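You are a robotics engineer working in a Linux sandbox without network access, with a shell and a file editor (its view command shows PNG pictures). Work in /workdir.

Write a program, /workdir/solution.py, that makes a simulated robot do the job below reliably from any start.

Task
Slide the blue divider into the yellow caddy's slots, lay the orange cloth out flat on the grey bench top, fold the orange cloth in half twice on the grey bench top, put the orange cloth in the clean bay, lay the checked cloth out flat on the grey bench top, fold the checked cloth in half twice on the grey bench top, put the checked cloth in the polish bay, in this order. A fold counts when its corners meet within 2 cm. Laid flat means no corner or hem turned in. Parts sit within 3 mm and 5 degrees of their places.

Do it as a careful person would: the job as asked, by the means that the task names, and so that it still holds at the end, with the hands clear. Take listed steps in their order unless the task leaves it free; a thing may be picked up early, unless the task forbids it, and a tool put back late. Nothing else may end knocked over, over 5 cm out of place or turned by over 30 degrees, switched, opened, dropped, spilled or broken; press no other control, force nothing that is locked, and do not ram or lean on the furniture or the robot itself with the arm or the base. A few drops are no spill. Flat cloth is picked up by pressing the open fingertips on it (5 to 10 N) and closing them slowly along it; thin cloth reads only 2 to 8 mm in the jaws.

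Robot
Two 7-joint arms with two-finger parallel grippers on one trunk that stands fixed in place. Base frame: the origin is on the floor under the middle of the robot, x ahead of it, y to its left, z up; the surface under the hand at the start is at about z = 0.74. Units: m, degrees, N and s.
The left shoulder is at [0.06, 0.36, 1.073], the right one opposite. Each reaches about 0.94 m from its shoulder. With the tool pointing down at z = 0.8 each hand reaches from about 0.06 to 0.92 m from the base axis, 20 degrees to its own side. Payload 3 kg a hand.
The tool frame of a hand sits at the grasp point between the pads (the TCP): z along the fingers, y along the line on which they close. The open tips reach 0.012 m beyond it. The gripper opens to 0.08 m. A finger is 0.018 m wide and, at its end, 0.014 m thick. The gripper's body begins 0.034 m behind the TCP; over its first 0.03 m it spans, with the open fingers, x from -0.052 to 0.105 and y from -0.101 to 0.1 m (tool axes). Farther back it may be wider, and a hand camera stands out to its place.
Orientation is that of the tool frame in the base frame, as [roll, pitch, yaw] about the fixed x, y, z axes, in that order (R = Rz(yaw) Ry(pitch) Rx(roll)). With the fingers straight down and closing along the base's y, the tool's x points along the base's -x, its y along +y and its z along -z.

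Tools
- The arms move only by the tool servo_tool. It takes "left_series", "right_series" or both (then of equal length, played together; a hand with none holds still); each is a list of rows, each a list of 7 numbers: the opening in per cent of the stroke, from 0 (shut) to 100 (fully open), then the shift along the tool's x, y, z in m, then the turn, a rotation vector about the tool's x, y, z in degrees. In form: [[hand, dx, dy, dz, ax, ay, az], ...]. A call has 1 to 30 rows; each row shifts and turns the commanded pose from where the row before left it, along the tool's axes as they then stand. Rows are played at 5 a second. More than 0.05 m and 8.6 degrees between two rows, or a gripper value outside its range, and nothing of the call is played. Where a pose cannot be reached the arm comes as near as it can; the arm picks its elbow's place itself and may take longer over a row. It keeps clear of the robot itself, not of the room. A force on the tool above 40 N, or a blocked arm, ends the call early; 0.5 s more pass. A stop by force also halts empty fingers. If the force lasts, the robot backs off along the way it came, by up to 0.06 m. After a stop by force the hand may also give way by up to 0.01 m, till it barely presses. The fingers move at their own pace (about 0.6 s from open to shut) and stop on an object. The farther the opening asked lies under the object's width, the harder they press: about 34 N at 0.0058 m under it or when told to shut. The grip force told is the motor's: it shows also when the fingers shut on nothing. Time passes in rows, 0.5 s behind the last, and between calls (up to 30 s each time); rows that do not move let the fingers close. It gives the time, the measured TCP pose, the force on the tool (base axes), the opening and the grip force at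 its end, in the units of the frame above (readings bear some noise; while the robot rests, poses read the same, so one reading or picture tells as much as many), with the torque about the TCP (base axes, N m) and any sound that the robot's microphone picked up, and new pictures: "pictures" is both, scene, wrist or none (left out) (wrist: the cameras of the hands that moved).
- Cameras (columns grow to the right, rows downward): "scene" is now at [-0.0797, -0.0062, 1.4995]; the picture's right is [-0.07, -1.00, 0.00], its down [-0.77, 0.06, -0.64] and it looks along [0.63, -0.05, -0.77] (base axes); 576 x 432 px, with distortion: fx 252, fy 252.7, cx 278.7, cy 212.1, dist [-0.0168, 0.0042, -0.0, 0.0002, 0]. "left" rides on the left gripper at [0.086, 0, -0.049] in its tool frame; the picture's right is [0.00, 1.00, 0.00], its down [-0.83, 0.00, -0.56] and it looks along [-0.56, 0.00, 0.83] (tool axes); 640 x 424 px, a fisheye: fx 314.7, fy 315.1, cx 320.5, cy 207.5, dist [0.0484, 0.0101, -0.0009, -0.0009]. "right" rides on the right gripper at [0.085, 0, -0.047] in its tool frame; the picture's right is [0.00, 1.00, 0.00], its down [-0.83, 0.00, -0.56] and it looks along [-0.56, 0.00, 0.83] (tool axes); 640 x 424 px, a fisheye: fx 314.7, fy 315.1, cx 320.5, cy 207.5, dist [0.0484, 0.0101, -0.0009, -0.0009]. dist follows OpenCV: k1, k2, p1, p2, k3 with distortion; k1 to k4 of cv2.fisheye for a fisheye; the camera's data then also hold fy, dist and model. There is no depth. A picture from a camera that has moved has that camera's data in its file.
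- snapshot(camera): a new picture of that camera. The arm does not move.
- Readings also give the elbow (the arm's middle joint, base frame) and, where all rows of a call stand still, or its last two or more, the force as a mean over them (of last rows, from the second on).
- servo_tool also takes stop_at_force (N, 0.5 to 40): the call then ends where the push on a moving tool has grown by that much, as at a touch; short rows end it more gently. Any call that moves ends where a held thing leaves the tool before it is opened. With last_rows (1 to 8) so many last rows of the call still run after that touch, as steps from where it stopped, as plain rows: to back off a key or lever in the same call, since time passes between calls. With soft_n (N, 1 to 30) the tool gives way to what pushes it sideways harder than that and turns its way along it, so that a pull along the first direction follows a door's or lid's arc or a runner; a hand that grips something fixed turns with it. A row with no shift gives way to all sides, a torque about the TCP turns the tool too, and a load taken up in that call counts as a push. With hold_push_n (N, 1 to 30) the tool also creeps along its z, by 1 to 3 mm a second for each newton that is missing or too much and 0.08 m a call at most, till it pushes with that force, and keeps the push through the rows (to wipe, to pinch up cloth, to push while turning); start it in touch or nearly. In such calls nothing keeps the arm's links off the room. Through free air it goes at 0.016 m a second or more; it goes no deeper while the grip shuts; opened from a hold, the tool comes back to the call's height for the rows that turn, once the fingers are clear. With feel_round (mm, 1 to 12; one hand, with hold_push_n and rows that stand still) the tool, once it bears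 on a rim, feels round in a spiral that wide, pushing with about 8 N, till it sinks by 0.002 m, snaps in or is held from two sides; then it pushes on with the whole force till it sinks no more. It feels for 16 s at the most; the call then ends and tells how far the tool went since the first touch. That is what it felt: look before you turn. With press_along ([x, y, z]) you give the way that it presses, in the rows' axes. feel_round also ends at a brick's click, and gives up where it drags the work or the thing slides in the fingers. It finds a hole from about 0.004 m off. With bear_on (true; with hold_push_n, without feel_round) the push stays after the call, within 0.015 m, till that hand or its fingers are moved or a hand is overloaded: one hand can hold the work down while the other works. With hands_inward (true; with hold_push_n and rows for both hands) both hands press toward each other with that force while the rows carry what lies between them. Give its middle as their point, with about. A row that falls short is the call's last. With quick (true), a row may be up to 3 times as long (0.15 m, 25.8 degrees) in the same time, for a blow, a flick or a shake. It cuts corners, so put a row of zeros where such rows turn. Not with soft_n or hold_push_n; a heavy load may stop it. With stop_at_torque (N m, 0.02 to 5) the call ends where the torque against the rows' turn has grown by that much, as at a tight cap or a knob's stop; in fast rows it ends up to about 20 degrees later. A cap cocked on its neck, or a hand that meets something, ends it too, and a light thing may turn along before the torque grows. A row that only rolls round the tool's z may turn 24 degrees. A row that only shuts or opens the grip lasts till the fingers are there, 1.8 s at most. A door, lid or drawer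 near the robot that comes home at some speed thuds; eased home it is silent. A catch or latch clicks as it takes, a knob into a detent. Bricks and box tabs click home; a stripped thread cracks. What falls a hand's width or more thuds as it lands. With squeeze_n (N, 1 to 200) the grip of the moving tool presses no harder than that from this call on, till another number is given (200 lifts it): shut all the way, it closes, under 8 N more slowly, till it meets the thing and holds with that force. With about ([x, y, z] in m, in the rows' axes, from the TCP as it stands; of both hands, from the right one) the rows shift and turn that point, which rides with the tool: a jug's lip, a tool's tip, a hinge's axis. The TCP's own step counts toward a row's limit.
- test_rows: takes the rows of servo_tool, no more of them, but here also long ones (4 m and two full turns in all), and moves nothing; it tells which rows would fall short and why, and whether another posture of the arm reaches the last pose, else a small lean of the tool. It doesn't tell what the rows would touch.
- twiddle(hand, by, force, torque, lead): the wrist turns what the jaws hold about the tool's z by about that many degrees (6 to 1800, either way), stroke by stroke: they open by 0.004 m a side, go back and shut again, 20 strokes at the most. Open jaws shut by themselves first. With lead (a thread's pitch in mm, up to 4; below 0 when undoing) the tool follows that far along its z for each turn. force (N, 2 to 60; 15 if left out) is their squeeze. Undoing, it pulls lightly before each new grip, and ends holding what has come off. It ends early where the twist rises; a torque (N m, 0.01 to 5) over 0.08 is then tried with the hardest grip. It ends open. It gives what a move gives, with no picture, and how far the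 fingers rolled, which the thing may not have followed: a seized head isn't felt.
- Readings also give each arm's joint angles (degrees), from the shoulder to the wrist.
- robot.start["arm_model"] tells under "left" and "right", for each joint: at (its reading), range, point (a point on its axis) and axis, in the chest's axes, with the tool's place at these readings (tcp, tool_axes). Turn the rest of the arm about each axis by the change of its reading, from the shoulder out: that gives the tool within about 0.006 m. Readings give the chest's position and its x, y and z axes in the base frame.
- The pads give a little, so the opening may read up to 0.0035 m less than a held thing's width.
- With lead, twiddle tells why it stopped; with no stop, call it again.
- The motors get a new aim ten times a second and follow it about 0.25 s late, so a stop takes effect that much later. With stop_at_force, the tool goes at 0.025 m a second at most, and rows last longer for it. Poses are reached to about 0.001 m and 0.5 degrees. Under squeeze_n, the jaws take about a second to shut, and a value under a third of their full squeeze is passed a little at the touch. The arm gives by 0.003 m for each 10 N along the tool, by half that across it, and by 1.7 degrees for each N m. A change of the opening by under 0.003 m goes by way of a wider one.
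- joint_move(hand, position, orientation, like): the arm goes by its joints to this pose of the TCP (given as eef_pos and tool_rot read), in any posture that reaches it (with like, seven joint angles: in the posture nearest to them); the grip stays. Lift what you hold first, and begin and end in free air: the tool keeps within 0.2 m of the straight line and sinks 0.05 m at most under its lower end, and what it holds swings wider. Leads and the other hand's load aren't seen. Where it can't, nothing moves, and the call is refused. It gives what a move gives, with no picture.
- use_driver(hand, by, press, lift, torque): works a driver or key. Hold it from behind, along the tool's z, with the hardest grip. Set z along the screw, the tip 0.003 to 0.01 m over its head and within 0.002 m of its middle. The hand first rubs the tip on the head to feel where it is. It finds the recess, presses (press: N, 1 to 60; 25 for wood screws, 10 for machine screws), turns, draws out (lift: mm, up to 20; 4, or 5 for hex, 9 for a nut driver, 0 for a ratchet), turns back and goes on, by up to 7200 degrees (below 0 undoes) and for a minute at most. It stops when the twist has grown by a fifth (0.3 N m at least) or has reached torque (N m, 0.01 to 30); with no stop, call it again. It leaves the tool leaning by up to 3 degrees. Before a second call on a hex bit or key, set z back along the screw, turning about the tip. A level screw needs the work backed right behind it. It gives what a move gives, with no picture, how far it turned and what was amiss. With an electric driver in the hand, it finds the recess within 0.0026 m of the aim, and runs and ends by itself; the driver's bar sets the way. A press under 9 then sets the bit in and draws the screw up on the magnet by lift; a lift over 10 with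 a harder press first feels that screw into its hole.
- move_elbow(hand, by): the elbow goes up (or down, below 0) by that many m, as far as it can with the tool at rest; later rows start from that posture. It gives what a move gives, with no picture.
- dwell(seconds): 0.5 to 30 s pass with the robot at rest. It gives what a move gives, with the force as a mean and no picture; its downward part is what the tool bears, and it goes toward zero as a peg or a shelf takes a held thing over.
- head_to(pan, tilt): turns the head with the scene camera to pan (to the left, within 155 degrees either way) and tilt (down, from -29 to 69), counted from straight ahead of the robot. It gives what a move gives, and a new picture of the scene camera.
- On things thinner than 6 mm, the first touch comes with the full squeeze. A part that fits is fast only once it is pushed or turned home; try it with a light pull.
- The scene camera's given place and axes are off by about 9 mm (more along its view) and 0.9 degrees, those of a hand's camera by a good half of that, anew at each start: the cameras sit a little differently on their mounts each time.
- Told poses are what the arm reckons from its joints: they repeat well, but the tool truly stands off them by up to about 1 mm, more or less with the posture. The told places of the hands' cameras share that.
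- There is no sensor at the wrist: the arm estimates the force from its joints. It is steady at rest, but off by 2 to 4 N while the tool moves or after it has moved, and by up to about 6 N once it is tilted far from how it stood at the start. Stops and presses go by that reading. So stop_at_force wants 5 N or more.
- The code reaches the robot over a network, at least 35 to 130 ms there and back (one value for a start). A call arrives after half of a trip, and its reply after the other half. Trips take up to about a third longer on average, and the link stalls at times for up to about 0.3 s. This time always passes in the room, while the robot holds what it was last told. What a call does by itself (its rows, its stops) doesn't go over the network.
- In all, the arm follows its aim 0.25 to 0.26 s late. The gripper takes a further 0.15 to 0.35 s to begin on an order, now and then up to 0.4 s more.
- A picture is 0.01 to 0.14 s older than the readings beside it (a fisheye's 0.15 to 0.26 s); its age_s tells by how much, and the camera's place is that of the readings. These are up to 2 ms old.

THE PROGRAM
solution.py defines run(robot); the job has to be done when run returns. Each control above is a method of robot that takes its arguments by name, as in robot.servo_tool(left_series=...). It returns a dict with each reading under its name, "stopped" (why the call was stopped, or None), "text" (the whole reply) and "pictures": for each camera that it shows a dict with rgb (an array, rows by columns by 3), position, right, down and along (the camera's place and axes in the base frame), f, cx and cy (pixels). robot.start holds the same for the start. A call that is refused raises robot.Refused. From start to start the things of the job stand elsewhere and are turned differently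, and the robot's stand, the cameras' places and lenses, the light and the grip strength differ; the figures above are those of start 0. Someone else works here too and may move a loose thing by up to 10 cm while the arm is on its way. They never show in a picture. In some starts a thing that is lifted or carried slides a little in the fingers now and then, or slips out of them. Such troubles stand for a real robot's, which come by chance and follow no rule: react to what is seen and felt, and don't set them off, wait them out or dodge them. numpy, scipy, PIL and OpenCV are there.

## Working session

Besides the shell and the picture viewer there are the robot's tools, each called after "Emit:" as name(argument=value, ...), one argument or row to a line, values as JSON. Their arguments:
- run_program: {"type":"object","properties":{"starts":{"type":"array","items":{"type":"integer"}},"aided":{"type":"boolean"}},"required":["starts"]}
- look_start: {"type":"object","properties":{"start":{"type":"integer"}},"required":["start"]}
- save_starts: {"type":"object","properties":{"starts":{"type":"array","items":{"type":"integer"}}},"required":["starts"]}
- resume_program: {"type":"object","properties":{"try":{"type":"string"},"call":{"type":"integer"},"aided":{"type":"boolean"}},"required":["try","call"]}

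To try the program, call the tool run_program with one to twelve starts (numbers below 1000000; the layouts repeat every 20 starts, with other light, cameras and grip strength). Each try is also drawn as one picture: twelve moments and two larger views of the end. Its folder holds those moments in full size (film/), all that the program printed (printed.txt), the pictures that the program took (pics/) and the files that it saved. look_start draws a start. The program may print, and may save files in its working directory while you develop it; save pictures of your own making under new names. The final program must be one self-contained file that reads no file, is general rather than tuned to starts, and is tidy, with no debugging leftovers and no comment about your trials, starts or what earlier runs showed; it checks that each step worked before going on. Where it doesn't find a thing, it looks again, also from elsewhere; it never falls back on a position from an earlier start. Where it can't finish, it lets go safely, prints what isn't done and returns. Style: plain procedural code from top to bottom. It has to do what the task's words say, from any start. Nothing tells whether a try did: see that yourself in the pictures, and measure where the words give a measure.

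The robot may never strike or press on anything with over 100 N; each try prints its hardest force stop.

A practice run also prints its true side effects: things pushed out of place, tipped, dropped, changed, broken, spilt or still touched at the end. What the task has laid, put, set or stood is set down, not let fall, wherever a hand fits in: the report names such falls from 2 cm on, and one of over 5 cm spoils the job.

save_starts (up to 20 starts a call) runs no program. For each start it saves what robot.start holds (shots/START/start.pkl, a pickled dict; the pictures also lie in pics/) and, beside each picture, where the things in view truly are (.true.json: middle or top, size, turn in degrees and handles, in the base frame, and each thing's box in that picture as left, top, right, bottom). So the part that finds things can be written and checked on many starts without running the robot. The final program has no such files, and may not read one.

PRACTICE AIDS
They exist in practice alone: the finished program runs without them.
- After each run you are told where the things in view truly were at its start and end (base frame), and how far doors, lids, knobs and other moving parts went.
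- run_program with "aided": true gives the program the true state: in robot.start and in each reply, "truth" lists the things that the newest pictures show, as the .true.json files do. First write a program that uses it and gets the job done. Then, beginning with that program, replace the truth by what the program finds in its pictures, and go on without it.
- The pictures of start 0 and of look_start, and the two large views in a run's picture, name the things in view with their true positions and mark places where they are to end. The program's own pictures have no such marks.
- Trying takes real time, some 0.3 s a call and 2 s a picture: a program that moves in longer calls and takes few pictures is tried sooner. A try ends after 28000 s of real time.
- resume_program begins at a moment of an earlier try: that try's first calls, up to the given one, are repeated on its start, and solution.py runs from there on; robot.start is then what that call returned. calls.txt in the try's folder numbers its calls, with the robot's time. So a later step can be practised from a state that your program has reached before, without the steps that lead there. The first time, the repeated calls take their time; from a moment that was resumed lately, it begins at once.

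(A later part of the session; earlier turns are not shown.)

```bash
cd /workdir; cat src/40_cloth.py
```

```text
# ---------------------------------------------------------------- cloths in pictures

def cloth_in(picture, name):
    """The cloth's outline on the bench as points 4 mm apart, and whether all of it shows."""
    cell, x0, y0 = 0.002, W["front"] - 0.06, W["wall"] + 0.004
    view, clear = top_view(picture, (x0, x0 + 0.74), (y0, W["caddy"][1] + 0.25), BENCH + 0.003, cell)
    tone = cv2.GaussianBlur(balanced(view), (0, 0), 0.6)
    red, green, blue = np.moveaxis(tone / (tone.mean(2, keepdims=True) + 0.03), 2, 0)
    orange = (red - green > 0.42) & (green > 0.9 * blue)
    if name == "orange":
        mask = orange & (green < 0.66 * red)
    else:
        squares = clear & (green - red > 0.10) & (green - blue > 0.06)
        foreign = grown(orange | (green - blue > 0.45) | (blue - green > 0.2), 3)
        mask = (green - blue > 0.045) & grown(squares, 16) & ~foreign
    mask = cv2.morphologyEx((mask & clear).astype(np.uint8), cv2.MORPH_OPEN, np.ones((3, 3), np.uint8))
    parts = blobs(mask, 600)
    if not parts:
        return None, False
    part = filled(parts[0])
    rim = rim_of(part)[:, ::-1] * cell + [x0, y0]
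    rim = np.mean([np.roll(rim, k, 0) for k in (-1, 0, 1)], axis=0)
    run = np.concatenate([[0], np.cumsum(np.linalg.norm(np.diff(rim, axis=0), axis=1))])
    even = np.arange(0, run[-1], 0.004)
    return np.column_stack([np.interp(even, run, rim[:, k]) for k in (0, 1)]), not (grown(part, 3) & ~clear).any()


def area_of(outline):
    return cv2.contourArea(outline.astype(np.float32))


def centre_of(outline):
    m = cv2.moments(outline.astype(np.float32))
    return np.array([m["m10"], m["m01"]]) / m["m00"]


def depth_in(outline, points):
    """How far each point lies inside the outline."""
    ring = outline.astype(np.float32)
    return np.array([cv2.pointPolygonTest(ring, (float(x), float(y)), True) for x, y in points])


def look_at(name):
    """The cloth's outline, seen from above by the right hand; None if it is nowhere to be seen."""
    W["opening"].update(left=STROKE, right=STROKE)
    middle = np.array([W["front"] + 0.22, W["caddy"][1] - 0.37])
    places = [middle + d for d in ([0, 0], [0.15, -0.25], [0.15, 0.15], [-0.05, 0.28])]
    spot, outline = W["seen"].get(name, middle), None
    for _ in range(6):
        spot = np.clip(spot, [0.46, W["wall"] + 0.16], [0.66, W["caddy"][1] - 0.25])
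        travel({"left": resting("left"), "right": lens_at(*spot, 1.21, 90)}, rest=2)
        W["picture"] = photo("right")
        outline, whole = cloth_in(W["picture"], name)
        if outline is None:
            if not places:
                return None
            spot = places.pop(0)
            continue
        W["seen"][name] = spot = (outline.min(0) + outline.max(0)) / 2
        if whole:
            break
    snapshot_log(name, outline)  #DEV
    return outline


def rectangle_around(outline, size, ahead=0.0):
    """The corners of the rectangle of this size whose sides run along most of the outline.

    Seen roughly along the heading ahead, they come as far left, far right, near right, near left; size is (along, across).
    """
    best = (-np.inf, None)
    for heading in ahead + np.arange(-45, 45, 1.0):
        axes = spin(heading)[:2, :2]
        points = outline @ axes
        low, high = np.percentile(points, [3, 97], axis=0)
        options = np.array([low + size / 2, (low + high) / 2, high - size / 2])
        for middle in ([a, b] for a in options[:, 0] for b in options[:, 1]):
            outside = (np.abs(points - middle) - size / 2).max(1)
            score = np.exp(-(outside / 0.006) ** 2).sum() - (outside > 0.012).sum()
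            if score > best[0]:
                best = (score, (middle + np.array([[1, 1], [1, -1], [-1, -1], [-1, 1]]) * size / 2) @ axes.T)
    return best[1]


def trued(outline, corners):
    """The corners at which the outline's sides meet, each side taken as a straight line near the rectangle's."""
    lines = []
    for a, b in zip(corners, np.roll(corners, -1, 0)):
        p, q = (np.median(nearest(outline, a + np.linspace(*part, 15)[:, None] * (b - a)), axis=0) for part in ((0.08, 0.45), (0.55, 0.92)))
        lines.append(np.cross([*p, 1], [*q, 1]))
    meets = np.cross(np.roll(lines, 1, 0), lines)
    return meets[:, :2] / meets[:, 2:]


def nearest(outline, points):
    return outline[np.linalg.norm(outline[None] - points[:, None], axis=2).argmin(1)]


def own_corners(outline, corners):
    """The outline's points that stand out farthest toward the rectangle's corners."""
    outward = corners - corners.mean(0)
    return outline[(outward @ outline.T).argmax(1)]


def shortfall(outline, corners):
    """How far the outline stays from the rectangle at its corners, and at worst along its sides."""
    sides = np.vstack([a + np.linspace(0.1, 0.9, 17)[:, None] * (b - a) for a, b in zip(corners, np.roll(corners, -1, 0))])
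    return np.linalg.norm(nearest(outline, corners) - corners, axis=1), np.linalg.norm(nearest(outline, sides) - sides, axis=1).max()


def tips_of(outline, trail):
    """The outline's tips, each with a guess (0 to 1) whether it is a corner of the cloth.

    What hung lowest is a corner, so the tips that lie farthest along the trail of the last laying count most.
    """
    before, after = np.roll(outline, 6, 0) - outline, np.roll(outline, -6, 0) - outline
    angle = np.abs(wrap(bearing(before.T) - bearing(after.T), 0))
    hull = cv2.convexHull(outline.astype(np.float32))[:, 0]
    sharpest = angle <= np.min([np.roll(angle, k) for k in range(-5, 6)], axis=0)
    tips = []
    for i in np.flatnonzero(sharpest & (angle < 155) & (depth_in(hull, outline) < 0.008)):
        likely = 0.45 * np.clip((130 - angle[i]) / 35, 0, 1)
        if trail is not None:
            likely += 0.55 * np.clip(1 - ((outline - outline[i]) @ trail).max() / 0.10, 0, 1)
        tips.append((outline[i], likely))
    return tips


# ---------------------------------------------------------------- handling cloth
# A hold is (place, heading, lean); holds come in a dict by hand.

def free_at(hand, xy, heading, lean=0.0):
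    """Whether the hand reaches the bench there, clear of the wall and the caddy."""
    reach = np.linalg.norm(xy - 0.2 * np.sin(np.radians(lean)) * toward(heading) - SHOULDER[hand])
    if not 0.30 < reach < 0.81 or abs(heading - MID_HEADING[hand]) > 125 or xy[0] < W["front"] + 0.02:
        return False
    body = [[a, b] for a in (-0.112, -0.03, 0.052) for b in (-0.10, -0.05, 0, 0.05, 0.10) if a > -0.1 or abs(b) < 0.06]
    body = xy + np.array(body) @ spin(heading)[:2, :2].T
    from_caddy = np.abs((body - W["caddy"][:2]) @ spin(W["caddy"][2])[:2, :2]) - CADDY[:2] / 2
    return body[:, 1].min() > W["wall"] + 0.015 and from_caddy.max(1).min() > 0.003


def leans(gap):
    """How far the left and the right hand lean apart to keep their wrists clear, with the fingers this far apart."""
    both = max(0.205 - gap, 0) / 0.2
    left = max(both / 2, min(both, 0.26))
    return np.degrees(np.arcsin([left, both - left]))


def spot_near(outline, tip, heading, fingers):
    """The place on the cloth nearest to one of its tips; with fingers, both open fingertips stand on the cloth there."""
    grid = tip + np.mgrid[-0.045:0.046:0.003, -0.045:0.046:0.003].reshape(2, -1).T
    finger = (PINCH / 2 + 0.007) * toward(heading + 90)
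    lack = 4 * (0.014 - depth_in(outline, grid)).clip(0)
    for side in (-1, 1):
        lack += fingers * (0.004 - depth_in(outline, grid + side * finger)).clip(0)
    return grid[np.argmin(np.linalg.norm(grid - tip, axis=1) + lack)]


def pair_holds(left, right):
    """Holds for both hands at these places, the fingers closing across the line between them; None if out of reach."""
    heading, gap = bearing(right - left), np.linalg.norm(right - left)
    holds = {"left": (left, heading, leans(gap)[0]), "right": (right, heading + 180, leans(gap)[1])}
    fine = gap > 0.09 and bearing(left - SHOULDER["left"]) - 118 < heading < bearing(right - SHOULDER["right"]) - 60
    return holds if fine and all(free_at(hand, *holds[hand]) for hand in HANDS) else None


def tip_holds(outline, a, b, fingers):
    left, right = (a, b) if a[1] > b[1] else (b, a)
    return pair_holds(*(spot_near(outline, tip, bearing(right - left), fingers) for tip in (left, right)))


def held(hands):
    return all(0.0012 < width(hand) < 0.02 for hand in hands)


def touch(holds, opening):
    """Sets the open fingertips on the cloth."""
    for hand in holds:
        W["opening"][hand] = opening
    ways = {hand: [above(xy, height, *turn) for height in (0.07, 0.025)] for hand, (xy, *turn) in holds.items()}
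    if not travel({hand: ways.get(hand, resting(hand)) for hand in HANDS}, height=0.07):
        return False
    move({hand: [above(xy, height, *turn) for height in (0.009, 0.004, 0.001)] for hand, (xy, *turn) in holds.items()}, step=0.009, rest=1)
    say("touch", holds)  #DEV
    return True


def pinch(holds, opening, press=PRESS, pinned=(0.0, 0.0)):
    """Presses the open fingertips on the cloth and closes them slowly along it. True if each hand has some.

    With pinned, the finger on that side stays where it is.
    """
    if not touch(holds, opening):
        return False
    start, gap = {hand: pose(hand) for hand in holds}, opening
    for _ in range(3):
        gaps = [gap, *np.linspace(gap, 0, int(gap / V["stride"]) + 2), 0, 0]
        creep = [np.array([*np.multiply(pinned, opening - g) / 2, -press - 0.0002 * (i % 2), 0, 0, 0]) for i, g in enumerate([gap, *gaps[:-1]])]
        if not play({hand: [start[hand] + shift for shift in creep] for hand in holds}, gaps, True, squeeze_n=30):
            break
        gap = min(gap, max(width(hand) for hand in holds))
    say("pinch", holds)  #DEV
    if not held(holds):
        let_go(holds)
    return held(holds)


def let_go(hands, opening=0.035):
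    grip(hands, opening)
    move({hand: raised(pose(hand), 0.05) for hand in hands}, step=0.025)


def slide(holds, shift):
    """Draws the cloth along the bench under the pressing fingertips."""
    if touch(holds, 0.02):
        down = {hand: raised(pose(hand), -0.7 * PRESS) for hand in holds}
        move({hand: [p, p, p + [*shift, 0, 0, 0, 0]] for hand, p in down.items()}, step=0.02, rest=1, pressing=True)
        say("slid", holds)  #DEV
        move({hand: raised(pose(hand), 0.03) for hand in holds}, step=0.015)


def abreast(gap, x, y, height, tilt=0.0, heading=-90.0):
    """Poses for both hands side by side, the left one at x, y; with tilt the fingers point toward the robot."""
    return {"left": above([x, y], height, heading, leans(gap)[0], -tilt),
            "right": above([x, y] + gap * toward(heading), height, heading + 180, leans(gap)[1], tilt)}


def carry(gap, course, **options):
    """Takes both hands side by side through a course. True if they still hold the cloth."""
    return move({hand: [abreast(gap, *stop)[hand] for stop in course] for hand in HANDS}, **options) and held(HANDS)


def hoist(hands, height):
    return move({hand: raised(pose(hand), height) for hand in hands}, step=0.025) and held(hands)


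def set_down(hands):
    """Brings whatever the hands still hold back over the bench, lowers it and lets go."""
    if any(held([hand]) for hand in hands):
        inward = max(0.0, W["front"] + 0.25 - min(pose(hand)[0] for hand in hands))
        upright = {hand: pose(hand) * [1, 1, 1, 1, 1, 0] + [inward, 0, 0.02, 0, 0, 0] for hand in hands}
        move({hand: [p, above(p[:2], 0.03, *p[3:])] for hand, p in upright.items()}, step=0.03)
    let_go(hands)


def draw_in(gap, length, course):
    """Lets the held cloth down before the bench's edge and draws it in over that edge, which smooths it."""
    out, y, lean = W["front"] - 0.035, lane(), leans(gap)[0]
    fine = carry(gap, [(out, y, length, 45 - 0.8 * lean), (out, y, 0.045 + 0.0006 * lean, 45 - 0.8 * lean)], rest=1)
    say("out")  #DEV
    if V["pics"]: cl(W["name"], "hang")  #DEV
    if fine and carry(gap, course, step=0.025):
        say("laid")  #DEV
        let_go(HANDS, 0.03)
        return True
    set_down(HANDS)
    return False


def lane():
    """The y along which the left hand lays cloth down, clear of the caddy."""
    return W["caddy"][1] - 0.255


def stretch(holds):
    """Pinches the cloth with both hands, lifts it and draws it taut. Gives the gap between the hands."""
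    if not pinch(holds, PINCH):
        return None
    gap = np.linalg.norm(holds["left"][0] - holds["right"][0])
    if hoist(HANDS, 0.08) and carry(gap, [(0.58, lane(), 0.27)], step=0.035):
        move({"right": above([0.58, lane() - max(gap, 0.35)], 0.27, 90)}, step=0.004, stop_at_force=6)
        say("taut %.3f" % (lane() - pose("right")[1]))  #DEV
        if held(HANDS):
            return lane() - pose("right")[1] - 0.004
    set_down(HANDS)
    return None


def spread(name, holds):
    """Opens the cloth between both hands and lays it down away from the robot. Gives the direction in which it trails."""
    gap = stretch(holds)
    if gap and draw_in(gap, 0.25, [(0.62, lane(), 0.03), (0.68, lane(), 0.01)]):
        W["seen"][name] = np.array([0.57, lane() - gap / 2])
        return np.array([-1.0, 0.0])
    return None


def smooth(name, holds):
    """Lays the cloth down toward the robot by its near hem, and lets that hem fall open over the bench's edge."""
    gap = stretch(holds)
    if gap:
        edge, y = W["front"] + V["edge"], lane()
        course = [(0.80, y, 0.27, -35), (0.79, y, 0.25, -35), (0.63, y, 0.20, -15), (edge + 0.09, y, 0.06, 25), (edge, y, 0.04, 45)]
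        if gap > 0.2 and carry(gap, course[:2], rest=1) and carry(gap, course[2:], step=0.03):
            say("at edge")  #DEV
            grip(HANDS, 0.035)
            move({hand: pose(hand) + [0.06, 0, 0.08, 0, 0, 0] for hand in HANDS}, step=0.03)
            carry(gap, [(edge + 0.22, y, 0.14, 0)])
        else:
            draw_in(gap, 0.25, [(0.62, y, 0.03), (0.68, y, 0.01)])
        W["seen"][name] = np.array([edge + 0.1, y - gap / 2])


def draw_out(name, outline, tips):
    """Lets the cloth hang from one of its tips and draws it out on the bench. Gives the direction in which it trails."""
    centre = centre_of(outline)
    for tip in [*tips, centre]:
        across = bearing(centre - tip)
        for heading in sorted((wrap(across + turn, 55) for turn in (0, 180, 90, -90)), key=lambda h: abs(h - 60)):
            spot = spot_near(outline, tip, heading, 1)
            if free_at("right", spot, heading):
                log("draw", np.round(spot, 3), round(heading))  #DEV
                start, end = W["wall"] + 0.13, lane() - 0.01
                course = [above([0.50 + 0.08 * t, start + t * (end - start)], height, 90) for t, height in ((0, 0.33), (0.4, 0.25), (0.8, 0.12), (1, 0.012))]
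                if pinch({"right": (spot, heading, 0.0)}, PINCH + 0.01):
                    fine = hoist(["right"], 0.22) and move({"right": course[0]}, rest=1) and move({"right": course[1:]}, step=0.035)
                    (let_go if fine else set_down)(["right"])
                    W["seen"][name] = pose("right")[:2] - [0.03, 0.13]
                return np.array([0.0, -1.0])
    return None


def clear_away(name):
    """Moves this cloth to the far right, out of the space in which the other one is folded."""
    goal = np.array([0.77, W["wall"] + 0.10])
    for _ in range(3):
        outline = look_at(name)
        if outline is None or not ((outline[:, 0] < 0.78) & (outline[:, 1] > W["wall"] + 0.25)).any():
            return
        spot = np.clip(centre_of(outline), [0, W["wall"] + 0.125], [0.81, 1])
        if pinch({"right": (spot, 0.0, 0.0)}, 0.06):
            move({"right": [above(spot, 0.19, 0), above(goal, 0.19, -80), above(goal, 0.035, -80)]})
            let_go(["right"])
            W["seen"][name] = goal


def best_holds(outline, side, trail, doubt):
    """Holds at the two tips that are most likely the ends of one hem; with doubt, chance has a part in the choice."""
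    tips, pairs = tips_of(outline, trail), []
    for i, (a, likely_a) in enumerate(tips):
        for b, likely_b in tips[:i]:
            apart, beside = np.linalg.norm(a - b), (outline - a) @ toward(bearing(b - a) + 90)
            score = likely_a + likely_b + 5 * min(apart, side) - 15 * max(0, apart - side - 0.015) - 12 * min(beside.max(), -beside.min())
            pairs.append((score + doubt * W["chance"].normal(), a, b))
    for score, a, b in sorted(pairs, key=lambda pair: -pair[0])[:12]:
        holds = tip_holds(outline, a, b, V["fingers"]) if score > 0.4 else None
        if holds:
            log("pair score %.2f" % score, np.round(a, 3), np.round(b, 3), "off true", off_true([a, b]))  #DEV
            return holds
    return None


def crease_holds(corners, insets=(0.018, 0.018)):
    """Holds for both hands at the middles of the left and the right side."""
    left, right = (corners[0] + corners[3]) / 2, (corners[1] + corners[2]) / 2
    inward = unit(right - left)
    return pair_holds(left + insets[0] * inward, right - insets[1] * inward)


def lay_flat(name):
    """Spreads the cloth until it lies flat where both hands can fold it. Gives its corners."""
    side, trail, best, stalled = CLOTH[name], None, 0.0, 0
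    for turn in range(V["rounds"] + 1):
        outline = look_at(name)
        if outline is None:
            return None
        corners = rectangle_around(outline, np.full(2, side))
        at_corners, at_sides = shortfall(outline, corners)
        share, tips = area_of(outline) / side ** 2, own_corners(outline, corners)
        log("state", name, turn, "share %.2f" % share, "corners", np.round(at_corners * 1000), "sides %.0f" % (at_sides * 1000), "true", off_true(corners), "open", truth(name + " cloth")["lies_open"])  #DEV
        if share > 0.65 and outline[:, 0].min() < W["front"] + 0.005:
            holds = tip_holds(outline, tips[0], tips[1], 0)
            if holds:
                log("slide")  #DEV
                shift = np.array([max(W["front"] + 0.05, 0.39) + side - tips[:2, 0].mean(), 0])
                slide(holds, shift)
                W["seen"][name] = W["seen"][name] + shift
                continue
        if at_corners.max() < V["flat"] and at_sides < 0.011 and share > 0.94 and crease_holds(corners):
            return trued(outline, corners)
        if turn == V["rounds"] or late():  #DEV
            return corners if share > 0.88 and crease_holds(corners) else None  #DEV
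        stalled = 0 if share > best + 0.03 else stalled + 1
        best = max(best, share)
        vary(share)  #DEV
        holds = tip_holds(outline, tips[3], tips[2], V["fingers2"]) if share > 0.72 and stalled % 3 < 2 else None
        if holds and np.linalg.norm(tips[3] - tips[2]) > side - 0.05:
            log("hem")  #DEV
            smooth(name, holds)
            trail = None
            continue
        holds = best_holds(outline, side, trail, 0.2 * stalled) if stalled < 4 or share > 0.72 else None
        if holds:
            trail = spread(name, holds)
        else:
            tips = sorted(tips_of(outline, trail), key=lambda tip: -tip[1] + 0.3 * W["chance"].normal())
            trail, best, stalled = draw_out(name, outline, [tip for tip, _ in tips]), 0.0, 0
    return None


def folded(name, size, ahead):
    """The corners of the cloth if it lies as a rectangle of this size."""
    outline = look_at(name)
    if outline is None:
        return None
    corners = rectangle_around(outline, size, ahead)
    at_corners, at_sides = shortfall(outline, corners)
    q = trued(outline, corners)  #DEV
    log("FOLDED", np.round(size, 2), "corners", np.round(at_corners * 1000), "sides %.0f" % (at_sides * 1000), "quad", np.round(1000 * np.linalg.norm(q - np.roll(q, -1, 0), axis=1)), "PAIRS", pairs(name))  #DEV
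    W["outline"] = outline
    return trued(outline, corners) if at_corners.max() < 0.025 and depth_in(corners, outline).min() > -0.025 else None


def lift_crease(name, holds, opening, press, least):
    """Pinches the cloth along its middle and lifts it, so that it hangs in two halves. Gives the gap between the hands.

    A ridge that is too thin lacks a layer, one that is too thick is no clean crease: it is smoothed out again.
    """
    if not holds or not pinch(holds, opening, press):
        return None
    photo("left"); cl(name, "gathered")  #DEV
    if not all(least < width(hand) < 0.0055 for hand in HANDS):
        gaps = np.linspace(0.01, opening + 0.014, 10)
        play({hand: [raised(pose(hand), -0.002 - 0.0002 * (i % 2)) for i in range(10)] for hand in HANDS}, gaps, True)
        move({hand: raised(pose(hand), 0.03) for hand in HANDS}, step=0.01)
        log("RESTORED")  #DEV
        return None
    if hoist(HANDS, CLOTH[name] / 2):
        say("hoisted")  #DEV
        return np.linalg.norm(holds["left"][0] - holds["right"][0])
    set_down(HANDS)
    return None


def fold_first(name, corners):
    """Halves the flat cloth and leaves it aslant, so that both hands reach across it. Gives its corners."""
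    side, gap = CLOTH[name], lift_crease(name, crease_holds(corners), V["op1"], PRESS, 0.0015)
    if gap:
        pivot = np.array([max(W["front"] + 0.10, 0.39), lane() - gap - 0.02])
        course = [(*(pivot + (gap + 0.02) * toward(90 - turn)), height, 0, -90 - turn) for turn, height in ((0, 0.025), (18, 0.015), (36, 0.012), (55, 0.01))]
        if draw_in(gap, side / 2, course):
            W["seen"][name] = pivot + [0.08, 0.13]
            return folded(name, np.array([side, side / 2]), 35)
    return None


def fold_second(name, corners):
    """Halves the cloth again, across its first crease. Gives its corners."""
    side, gap = CLOTH[name], lift_crease(name, crease_holds(corners, (V["hem_in"], V["crease_in"])), V["op2"], V["press2"], 0.0028)
    if gap:
        end = max(W["front"] + 0.17, 0.45)
        if draw_in(gap, side / 2, [(end - 0.06, lane(), 0.03), (end, lane(), V["low2"])]):
            W["seen"][name] = np.array([end - 0.05, lane() - gap / 2])
            return folded(name, np.full(2, side / 2), 0)
    return None


def end_of(outline, inward):
    """The middle of the end at which this direction enters the folded cloth."""
    aside = np.array([-inward[1], inward[0]])
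    along, across = outline @ inward, outline @ aside
    band = across[np.abs(along - np.percentile(along, 3) - 0.04) < 0.02]
    middle = (np.percentile(band, 20) + np.percentile(band, 80)) / 2
    return middle * aside + np.median(along[(np.abs(across - middle) < 0.045) & (along < along.min() + 0.05)]) * inward


def pinch_edge(edge, inward, depth, press, heading):
    """Pins the cloth with one fingertip this far in and pushes its edge up against that finger with the other."""
    opening, heading = depth + V["off"], wrap(bearing(inward) - 90, heading, 180)
    return pinch({"left": (edge + (depth - opening / 2) * inward, heading, 0.0, V["roll"] * toward(heading + 90) @ inward)}, opening, press, inward)


def stow(name, bay, corners):
    """Takes the folded cloth by its last crease and lays it into its bay."""
    along, length, inward = W["bay"][bay], CLOTH[name] / 2 - V["deep"], unit(corners[3] - corners[0])
    if not pinch_edge(end_of(W["outline"], inward), inward, V["deep"], V["press3"], -90):
        return False
    photo("left"); cl(name, "edge")  #DEV
    heading, sense = W["caddy"][2] - 180 * (along > 0), -1 if along > 0 else 1
    start = pose("left")
    fine = move({"left": [above(start[:2] + 0.5 * length * inward, 0.7 * length, start[3]), above(start[:2] + length * inward, length + 0.10, start[3])]}, step=0.02)
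    fine = fine and move({"left": above(in_caddy(along, -sense * 0.07), length + 0.10, heading)}, step=0.035, rest=2)
    say("over bay", ["left"]); photo("left"); cl(name, "hang")  #DEV
    course = [(-0.075, length + 0.025), (-0.02, 0.78 * length), (0.02, 0.45 * length), (0.07 - V["deep"], V["low"])]
    move({"left": [above(in_caddy(along, sense * across), height, heading) for across, height in course]}, step=0.015)
    say("in bay", ["left"]); photo("left"); cl(name, "down")  #DEV
    grip(["left"], 0.04)
    move({"left": raised(pose("left"), 0.10)}, step=0.02)
    W["opening"]["left"] = STROKE
    travel({"left": lens_at(*in_caddy(along), 1.08, -90)}, rest=2)
    photo("left"); cl(name, "stowed"); log("STOWED", pairs(name))  #DEV
    return True
```

```bash
cd /workdir; cat dev/x20.py; echo ------; cat dev/x21.py; echo -----; cat dev/aid.py; echo ----; cat dev/res.py | cut -c1-300
```

```text
V = dict(pics=True, stride=0.005,deep=0.03,off=0.006,roll=1.5,press3=0.003,low=0.016,kind="B",bay="clean",op=0.044,row=0.02,along=0.5,from_hem=0.068,out=0.165)
def stow(name, bay, corners):
    along, inward = W["bay"][bay], unit(corners[3] - corners[0])
    if V["kind"]=="B":
        ok=pinch_edge(corners[0]+V["from_hem"]*unit(corners[1]-corners[0]), inward, V["deep"], V["press3"], -90); length=CLOTH[name]/2-0.017
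    elif V["kind"]=="C":
        ok=pinch({"left":((corners[0]+corners[1])/2+V["row"]*inward,bearing(inward)+90-360*(bearing(inward)>0),0.0)},V["op"],V["press3"]); length=CLOTH[name]/2-V["row"]
    else:
        inward=-inward; edge=corners[3]+V["along"]*(corners[2]-corners[3]); length=CLOTH[name]/2-V["row"]
        if V["kind"]=="H": ok=pinch_edge(edge, inward, V["deep"], V["press3"], -90)
        else: ok=pinch({"left":(edge+V["row"]*inward,bearing(inward)-90,0.0)},V["op"],V["press3"])
    if not ok: return False
    photo("left"); cl(name, "edge")
    heading = W["caddy"][2] - 180 * (along > 0)
    start = pose("left"); centre=along; along+=np.sign(along)*(0.068-V["from_hem"])
    sense = -np.sign(toward(start[3]+90) @ inward) * (-1 if along > 0 else 1)
    move({"left": [above(start[:2] + 0.3 * length * inward, 0.65 * length, start[3]), above(start[:2] + 0.7 * length * inward, length + 0.02, start[3])]}, step=0.02, rest=1)
    say("peeled", ["left"]); photo("left"); cl(name, "peeled")
    move({"left": [raised(pose("left"),0.08), above(in_caddy(along, -sense * V["out"]), length + 0.10, heading), above(in_caddy(along, -sense * V["out"]), length + 0.038, heading)]}, step=0.03, rest=2)
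    say("over bay", ["left"]); photo("left"); cl(name, "hang")
    r=length-0.018
    course = [(-0.098+r*np.sin(a), 0.054+r*np.cos(a)) for a in (0.0,0.4,0.8,1.2)]+[(length-0.095,0.04),(length-0.066, V["low"])]
    move({"left": [above(in_caddy(along, sense * across), height, heading) for across, height in course]}, step=0.015)
    say("in bay", ["left"]); photo("left"); cl(name, "down")
    grip(["left"], 0.035)
    move({"left": raised(pose("left"), 0.10)}, step=0.02)
    W["opening"]["left"] = STROKE
    travel({"left": lens_at(*in_caddy(centre), 1.0, -90)}, rest=2)
    photo("left"); cl(name, "stowed"); log("STOWED", pairs(name))
def run(robot):
    name=resume(robot); W["opening"].update(left=STROKE,right=STROKE)
    V.update(OVER); log("VARIANT",OVER)
    corners=folded(name, np.full(2,0.137), 0)
    stow(name,V["bay"],corners)
------
V = dict(pics=True, stride=0.005,press=0.0015)
def shove(spot, heading, course, opening=0.07):
    if not touch({"left":(spot,heading,0.0)}, opening): return
    p=raised(pose("left"),-V["press"])
    move({"left":[p,p]+[p+[dx,dy,0,turn,0,0] for dx,dy,turn in course]}, step=0.025, rest=1, pressing=True)
    say("shoved"); photo("left"); cl(W["name"],"pressed")
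    move({"left":raised(pose("left"),0.03)},step=0.015)
def run(robot):
    name=resume(robot); W["opening"].update(left=STROKE,right=STROKE)
    V.update(OVER); log("VARIANT",OVER)
    c=folded(name,np.full(2,0.274),0).mean(0)
    shove(c,-90,[(0,0,90)])
    c=folded(name,np.full(2,0.274),0).mean(0)
    out=W["front"]-0.06+0.137-c[0]
    shove(c,0,[(out,0,0),(out,0,0),(out,0,0),(0,0,0)])
    c=folded(name,np.full(2,0.274),0).mean(0)
-----

import time
STARTS={0: [0.543, 0.2934, 0.9866], 1: [0.4734, 0.2556, 1.0824], 2: [0.5218, 0.212, 1.0417], 3: [0.5691, 0.2068, 1.0203], 4: [0.5251, 0.1282, 0.9927], 5: [0.6208, 0.2337, 1.0762], 6: [0.5815, 0.1917, 0.9908], 7: [0.5793, 0.2485, 0.992], 8: [0.5557, 0.1659, 1.095], 9: [0.6393, 0.2428, 1.0041], 10: [0.4792, 0.0734, 0.9965], 11: [0.6127, 0.2671, 1.0768], 12: [0.5164, 0.1738, 1.0063], 13: [0.5843, 0.2169, 1.0846], 14: [0.6298, 0.282, 1.0693], 15: [0.5476, 0.2002, 1.0675], 16: [0.5257, 0.1527, 0.9993], 17: [0.534, 0.1495, 1.0515], 18: [0.5488, 0.2823, 1.0899], 19: [0.6439, 0.2283, 1.0689]}
LOG=open("log.txt","w")
T0=time.time()
def log(*a):
    print(*a,file=LOG,flush=True)
def start_no():
    p=np.array(W["robot"].start["left_eef_pos"])
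    return min(STARTS,key=lambda i:np.linalg.norm(p-STARTS[i]))
TR={}
def note(r):
    if r and r.get("truth"):
        for o in r["truth"]: TR[o["name"]]=o
def truth(name):
    t=TR.get(name)
    if name=="blue divider" and t: return (t["centre"],t["yaw"],t["tilt"])
    if name=="yellow wiper caddy" and not t: return {"centre":None}
    return t
class Spy:
    def __init__(s,r):
        s.r=r; s.start=r.start; s.Refused=r.Refused; s.n=0; note(r.start)
    def __getattr__(s,k):
        f=getattr(s.r,k)
        def g(**kw):
            out=f(**kw); s.n+=1; note(out)
            if out.get("stopped") and "as much as was asked" not in out["stopped"]: log("   STOP call",s.n,out["stopped"][:150])
            return out
        return g

def say(tag="",hands=("left","right")):
    n = W["now"]
    log(tag, "#%d t=%.0f(%.0f)" % (W["robot"].n,n["clock"],time.time()-T0), *["| %s %s F%s w%.1f" % (h[0].upper(), np.round(n[h + "_eef_pos"],4).tolist(), n[h + "_wrist_force"], 1000*n[h + "_grip_width"]) for h in hands], "elb %.2f" % (n["right_elbow"][1]-W.get("wall",0)), np.round(n["right_joint angles"]).astype(int).tolist())
def cl(name,tag=""):
    if tag=="hang" and TR: photo("scene")
    t = truth(name+" cloth")
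    if not t: return
    c=np.array(t["own_corners"])
    log("   ",tag, name[:3], np.round(c*1000).astype(int).tolist(), "open",t["lies_open"], "top",t["top_z"],"sides",np.round(1000*np.linalg.norm(c-np.roll(c,-1,0),axis=1)).astype(int).tolist())
    return c
SHOT=[0]
def snapshot_log(name,outline):
    import pickle
    SHOT[0]+=1
    say("look%02d"%SHOT[0],[])
    cl(name,"seen")
    x0,y0=W["front"]-0.03,W["wall"]
    v,_=top_view(W["picture"],(x0,x0+0.56),(y0,y0+0.72),BENCH+0.003,0.0015)
    v=np.clip(balanced(v)*130,0,255).astype(np.uint8)[:,:,::-1].copy()
    px=lambda p:(int((p[1]-y0)/0.0015),int((p[0]-x0)/0.0015))
    if outline is not None:
        for p in outline[::3]: cv2.circle(v,px(p),0,(255,255,0),-1)
    t=truth(name+" cloth")
    if t:
        for p in t["own_corners"]: cv2.circle(v,px(p),3,(0,255,255),1)
    cv2.imwrite("top%02d.png"%SHOT[0],v[::-1,::-1])
    pickle.dump(dict(name=name,outline=outline,truth=t,call=W["robot"].n,W={k:W[k] for k in ("front","wall","caddy","mount","picture")}),open("top%02d.pkl"%SHOT[0],"wb"))
def tr(name=None):
    return np.array(truth((name or W["name"])+" cloth")["own_corners"])
def off_true(points):
    if not truth(W["name"]+" cloth"): return None
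    return np.round(1000*np.linalg.norm(tr()[None,:,:2]-np.array(points)[:,None],axis=2).min(1))
def pairs(name):
    if not truth(name+" cloth"): return None
    t=tr(name); return np.round(np.sort([np.linalg.norm(p-q) for k,p in enumerate(t) for q in t[:k]])*1000)
----
RES={215.1: {'name': 'orange', 'front': 0.245432334628511, 'wall': -0.5441576026775741, 'caddy': [0.475432334628511, 0.24984239732242597, 0.04736947284740736], 'mount': {'scene': [0.0, 0.0, 0.0, 0.0, 0.0, 0.0], 'left': [4.908906679163551, 0.9532983411616561, 0.12868445534532838, 0.2447409518470108, 

import random,os
RND=random.Random(os.urandom(8))
def resume(robot):
    robot=Spy(robot); r=RES[min(RES,key=lambda t:abs(t-robot.start["clock"]))]
    W.update(robot=robot, now=robot.start, sunk={}, opening={h:float(np.clip(robot.start[h+"_grip_width"],0,STROKE)) for h in HANDS}, seen={r["name"]:np.array(r["seen"])}, chance=np.random.default_rng(RND.randrange(10**6)),
             mount={c:np.array(m) for c,m in r["mount"].items()}, divider=(np.zeros(3), np.eye(3)),front=r["front"],wall=r["wall"],caddy=np.array(r["caddy"]),name=r["name"],bay=dict(clean=BAY,polish=-BAY))
    log("RESUMED",r["tag"]); return r["name"]
```

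```bash
cd /workdir; ls runs | awk -F_ '{print $1}' | uniq -c | tr '\n' ' '; grep -h "FOLDED" runs/02[3-9]*/log.txt runs/03*/log.txt 2>/dev/null | cut -c1-170 | sort -u | head -70; ls runs/033*
```

```text
      1 002       1 003       4 004      12 005      12 006      12 007       1 008      12 009       1 010       1 011      12 012       1 013       1 014       1 015       1 016       1 017       1 018       1 019       1 020       1 021       1 022       1 023       1 024       1 025       1 026       1 027       1 028       1 029       1 030       1 031       1 032       1 033       1 034 FOLDED [0.14 0.14] corners [ 4.  9. 10.  7.] sides 34 quad [126. 175. 174. 127.] PAIRS [20. 24. 61. 75. 82. 98.]
FOLDED [0.14 0.14] corners [1. 3. 2. 3.] sides 2 quad [135. 139. 139. 137.] PAIRS [ 4.  5.  6.  7.  7. 10.]
FOLDED [0.14 0.14] corners [2. 4. 2. 4.] sides 2 quad [135. 139. 139. 137.] PAIRS [ 4.  5.  6.  7.  7. 10.]
FOLDED [0.14 0.14] corners [2. 4. 3. 3.] sides 3 quad [135. 139. 139. 137.] PAIRS [ 4.  5.  6.  7.  7. 10.]
FOLDED [0.14 0.14] corners [4. 6. 4. 6.] sides 27 quad [132. 167. 156. 128.] PAIRS [ 4.  7. 73. 74. 75. 77.]
FOLDED [0.14 0.27] corners [2. 3. 4. 4.] sides 3 rect [0.138 0.278] PAIRS [  4.   5. 273. 274. 276. 277.]
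FOLDED [0.27 0.14] corners [10.  5.  6.  7.] sides 4 quad [133. 268. 137. 278.] PAIRS [  3.  15. 263. 264. 274. 275.]
FOLDED [0.27 0.14] corners [5. 2. 4. 4.] sides 4 quad [133. 273. 136. 279.] PAIRS [  4.   5. 273. 273. 277. 277.]
FOLDED [0.27 0.14] corners [5. 3. 2. 5.] sides 4 quad [131. 273. 137. 279.] PAIRS [  3.   5. 274. 274. 276. 276.]
FOLDED [0.27 0.14] corners [6. 3. 2. 5.] sides 4 quad [131. 273. 136. 281.] PAIRS [  3.   5. 274. 274. 276. 276.]
FOLDED [0.27 0.14] corners [6. 3. 2. 5.] sides 4 quad [132. 274. 136. 279.] PAIRS [  3.   5. 274. 274. 276. 276.]
FOLDED [0.27 0.14] corners [6. 3. 2. 6.] sides 4 quad [132. 273. 137. 280.] PAIRS [  3.   5. 274. 274. 276. 276.]
FOLDED [0.27 0.14] corners [8. 3. 7. 6.] sides 5 quad [133. 266. 137. 279.] PAIRS [  4.   9. 268. 270. 274. 276.]
FOLDED [0.27 0.27] corners [ 9.  9. 54. 55.] sides 55 quad [273. 256. 226. 219.] PAIRS [212. 244. 247. 273. 337. 353.]
FOLDED [0.27 0.27] corners [8. 4. 5. 5.] sides 4 quad [270. 274. 275. 270.] PAIRS [269. 273. 274. 275. 383. 389.]
FOLDED [0.27 0.27] corners [9. 4. 4. 6.] sides 4 quad [268. 275. 276. 271.] PAIRS [269. 273. 274. 275. 383. 389.]
calls.txt
film
film.png
log.txt
pics
printed.txt
solution.py
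top01.pkl
top01.png
```

```bash
cd /workdir; cat dev/t_rounds.py dev/t_tops.py dev/t_hem.py dev/t_off.py dev/fake3.py dev/sr.sh dev/pb.sh dev/mkres.py dev/mont.py; cat dev/x19.py dev/x18.py | head -80
```

```text
import sys,re,glob,ast
import numpy as np
for f in sorted(glob.glob('runs/%s_start*/log.txt'%sys.argv[1]),key=lambda f:int(re.search(r'start(\d+)',f).group(1))):
    T=open(f).read()
    parts=re.split(r'\n(?=state )',T)[1:]
    s=''
    for p in parts:
        share=re.search(r'share (\S+)',p).group(1)
        v=re.search(r"VARIANT \{(.*)\}",p); v=v.group(1) if v and 'bias' not in v.group(1) else ''
        v=''.join(re.findall(r"(?:fingers2?': )(\d)",v))+('e' if "0.004" in v else '')
        kind=re.search(r'\n(hem|slide|draw|pair)',p); kind=kind.group(1)[0].upper() if kind else '.'
        w=re.search(r'\npinch.*',p); w='/'.join(x.split('.')[0] for x in re.findall(r' w([\d.]+)',w.group(0))) if w else ''
        if kind=='P' and not w: continue
        t=re.search(r'taut (\S+)',p)
        s+=' %s %s%s[%s]%s%s'%(share[1:],kind,v,w,t.group(1)[2:] if t else '','!' if 'left the tool' in p else '')
    print(f[14:-8],s)
# t_tops.py RUN starts(comma) [first look] [count]: one row of looks per start, cropped round the cloth
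import sys,glob,pickle,cv2,numpy as np
run=int(sys.argv[1]); first=int(sys.argv[3]) if len(sys.argv)>3 else 1; count=int(sys.argv[4]) if len(sys.argv)>4 else 12
S=int(1920/count); rows=[]
for s in sys.argv[2].split(','):
    row=[]
    for k in range(first,first+count):
        f='/workdir/runs/%03d_start%s/top%02d'%(run,s,k); im=cv2.imread(f+'.png')
        if im is None: row.append(np.zeros((S,S,3),np.uint8)); continue
        D=pickle.load(open(f+'.pkl','rb')); o=D['outline']
        c=(o.min(0)+o.max(0))/2 if o is not None else np.array([0.5,-0.2])
        px=(im.shape[1]-(c[1]-D['W']['wall'])/0.0015, im.shape[0]-(c[0]-D['W']['front']+0.03)/0.0015)
        im=cv2.resize(cv2.getRectSubPix(im,(270,270),tuple(map(float,px))),(S,S),interpolation=cv2.INTER_AREA)
        cv2.putText(im,'%s:%d'%(s,k),(2,12),0,0.4,(255,255,255),1); row.append(im)
    rows.append(np.hstack(row))
cv2.imwrite('/workdir/view/m.png',np.vstack(rows))
import sys,re; sys.path.insert(0,'/workdir/dev')
from tools import *
# crops round the fingertips: RUN:START:NNN_cam ...
def crop(f):
    im=cv2.imread(f); im=gain(im,110/np.median(im))
    im=cv2.resize(im[215:385,130:510][::-1,::-1],None,fx=2,fy=2,interpolation=cv2.INTER_CUBIC)
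    cv2.putText(im,f.split('/')[-3]+' '+f.split('/')[-1],(5,330),0,0.5,(255,255,255),1)
    return im
ims=[crop('%s/pics/%s.png'%(rundir(a.rsplit(':',1)[0]),a.rsplit(':',1)[1])) for a in sys.argv[1:]]
if len(ims)%2: ims.append(ims[0]*0)
cv2.imwrite('/workdir/view/m.png',np.vstack([np.hstack(ims[i:i+2]) for i in range(0,len(ims),2)]))
import os; os.chdir('/tmp')
import sys,pickle,json,glob,time
exec(''.join(open(f).read() for f in sorted(glob.glob('/workdir/src/[0-8]*.py'))))
def log(*a): print(*a)
def loadp(f):
    cam=json.load(open(f[:-4]+'.json'))
    for k in ('position','right','down','along','dist'): cam[k]=np.array(cam[k],float)
    cam['rgb']=cv2.imread(f)[:,:,::-1].copy(); cam['name']=f[:-4].split('_')[-1]
    return cam
def reset(): W.clear(); W.update(mount={c: np.zeros(6) for c in ("scene", *HANDS)}, divider=(np.zeros(3), np.eye(3)),seen={})
# dry run of a resumed experiment with synthetic outlines
import sys,os,pickle,glob,copy,inspect
exec(open('/workdir/dev/fake.py').read().split("def look_at")[0])
#!/bin/bash
# short log of resumed tries
for f in "$@"; do echo "== $f"; grep -vE "^(look|touch|out|laid|   straighten|RESUMED)" runs/$f/log.txt | sed -e 's/ elb .*//' -e 's/#[0-9]* t=[0-9]*([0-9]*)//' -e 's/ sides \[.*//' -e 's/  */ /g' -e "s/'//g" | cut -c1-${N:-170}; done
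#!/bin/bash
# montage of the program pictures from number $1 on, of the resumed tries RUN:START ...
cd /workdir; n=$1; shift; python3 dev/pm.py $(for a in "$@"; do r=${a%:*}; s=${a#*:}; ls runs/$(printf %03d $r)_start$s/pics | grep png | awk -F_ -v a=$n '$1+0>=a' | sed -e 's/.png//' -e "s/^/$r:$s:/"; done)
# embeds W of earlier looks (RUN:START:LOOK) so that resumed tries can go on
import sys,pickle,numpy as np,re
out={}
for a in sys.argv[1:]:
    r,s,k,*o=a.split(':'); d='/workdir/runs/%03d_start%s/'%(int(r),s)
    D=pickle.load(open(d+'top%02d.pkl'%int(k),'rb')); w=D['W']
    D['call']+=int(o[0]) if o else 0
    t=float([l for l in open(d+'calls.txt') if l.split()[0]==str(D['call'])][0].split()[1])
    out[t]=dict(name=D['name'],front=float(w['front']),wall=float(w['wall']),caddy=w['caddy'].tolist(),mount={c:m.tolist() for c,m in w['mount'].items()},seen=((D['outline'].min(0)+D['outline'].max(0))/2).tolist(),tag=a)
    print(a,'call',D['call'],t)
open('/workdir/dev/res.py','w').write('RES=%r\n'%out+'''
import random,os
RND=random.Random(os.urandom(8))
def resume(robot):
    robot=Spy(robot); r=RES[min(RES,key=lambda t:abs(t-robot.start["clock"]))]
    W.update(robot=robot, now=robot.start, sunk={}, opening={h:float(np.clip(robot.start[h+"_grip_width"],0,STROKE)) for h in HANDS}, seen={r["name"]:np.array(r["seen"])}, chance=np.random.default_rng(RND.randrange(10**6)),
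             mount={c:np.array(m) for c,m in r["mount"].items()}, divider=(np.zeros(3), np.eye(3)),front=r["front"],wall=r["wall"],caddy=np.array(r["caddy"]),name=r["name"],bay=dict(clean=BAY,polish=-BAY))
    log("RESUMED",r["tag"]); return r["name"]
''')
import sys, glob, cv2, numpy as np, os
def mont(files, out, cols=3, w=640):
    ims=[]
    for f in files:
        im=cv2.imread(f) if isinstance(f,str) else f
        h=int(w*0.6625)
        s=min(w/im.shape[1],h/im.shape[0])
        im=cv2.resize(im,None,fx=s,fy=s,interpolation=cv2.INTER_AREA if s<1 else cv2.INTER_CUBIC)
        c=np.zeros((h,w,3),np.uint8); c[:im.shape[0],:im.shape[1]]=im[:h,:w]
        if isinstance(f,str): cv2.putText(c,os.path.basename(f)[:-4],(5,18),0,0.55,(0,255,255),1)
        ims.append(c)
    while len(ims)%cols: ims.append(np.zeros_like(ims[0]))
    cv2.imwrite(out,np.vstack([np.hstack(ims[i:i+cols]) for i in range(0,len(ims),cols)]))
if __name__=="__main__":
    a=sys.argv[1].split(":"); d=glob.glob("/workdir/runs/%03d_start%s"%(int(a[0]),a[1] if len(a)>1 else "*"))[0]
    files=sorted(glob.glob(d+'/pics/*.png'))
    cols=int(os.environ.get('C',3)); w=int(os.environ.get('W',640))
    if len(sys.argv)>2:
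        keep=[]
        for a in sys.argv[2:]:
            if '-' in a and a[0].isdigit():
                lo,hi=map(int,a.split('-')); keep+=[f for f in files if lo<=int(os.path.basename(f)[:3])<=hi]
            elif a.isdigit(): keep+=[f for f in files if int(os.path.basename(f)[:3])==int(a)]
            else: keep+=sorted(glob.glob(d+'/'+a))
        files=keep
    mont(files,'/workdir/view/m.png',cols,w); print(len(files))
V = dict(pics=True, stride=0.005,hem_in=0.02,crease_in=0.016)
def stroke(start, gaps, presses):
    for _ in range(3):
        if not play({h:[raised(start[h],-p-0.0002*(i%2)) for i,p in enumerate(presses)] for h in start}, gaps, squeeze_n=30): break
        g=max(width(h) for h in start); keep=[i for i,x in enumerate(gaps) if x<g] or [len(gaps)-1]
        gaps=[gaps[i] for i in keep]+[gaps[-1]]; presses=[presses[i] for i in keep]+[presses[-1]]
def ramp(a,b): return list(np.linspace(a,b,int(abs(a-b)/V["stride"])+2))
def attempt(name,holds,op,press,mid=None,op2=None,press2=None):
    touch(holds,op); start={h:pose(h) for h in holds}
    if mid is None:
        g=[op]+ramp(op,0)+[0,0]; stroke(start,g,[press]*len(g)); total=op
    else:
        g=[op]+ramp(op,mid); stroke(start,g,[press]*len(g))
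        g=[mid,mid,op2,op2,op2]; stroke(start,g,[-0.004,-0.008,-0.008,-0.0085,-0.003])
        photo("left")
        g=[op2]+ramp(op2,0)+[0,0]; stroke(start,g,[press2]*len(g)); total=op-mid+op2
    say("RESULT %s"%[op,press,mid,op2,press2]); photo("left"); cl(name,"gathered")
    g=list(np.linspace(0.008,total+0.002,9))+[total+0.002]
    play({h:[raised(start[h],-press-0.0002*(i%2)) for i in range(len(g))] for h in start}, g)
    move({h:raised(start[h],0.02) for h in start},step=0.01)
def run(robot):
    name=resume(robot); W["opening"].update(left=STROKE,right=STROKE)
    V.update(OVER); log("VARIANT",OVER)
    for group in V["groups"]:
        corners=folded(name, np.array([0.274, 0.137]), 35)
        if corners is None: return
        holds=crease_holds(corners,(V["hem_in"],V["crease_in"]))
        for a in group: attempt(name,holds,*a)
    folded(name, np.array([0.274, 0.137]), 35)
V = dict(pics=True, stride=0.005,op1=0.048,op2=0.044,hem_in=0.02,crease_in=0.016,low2=0.018,press2=0.005,first=False)
def run(robot):
    name=resume(robot); W["opening"].update(left=STROKE,right=STROKE)
    V.update(OVER); log("VARIANT",OVER)
    if V["first"]:
        corners=folded(name,np.full(2,0.274),0); log(np.round(corners,4).tolist())
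        corners=fold_first(name,corners)
    else: corners=folded(name, np.array([0.274, 0.137]), 35)
    if corners is not None:
        log(np.round(corners,4).tolist())
        corners=fold_second(name,corners)
```

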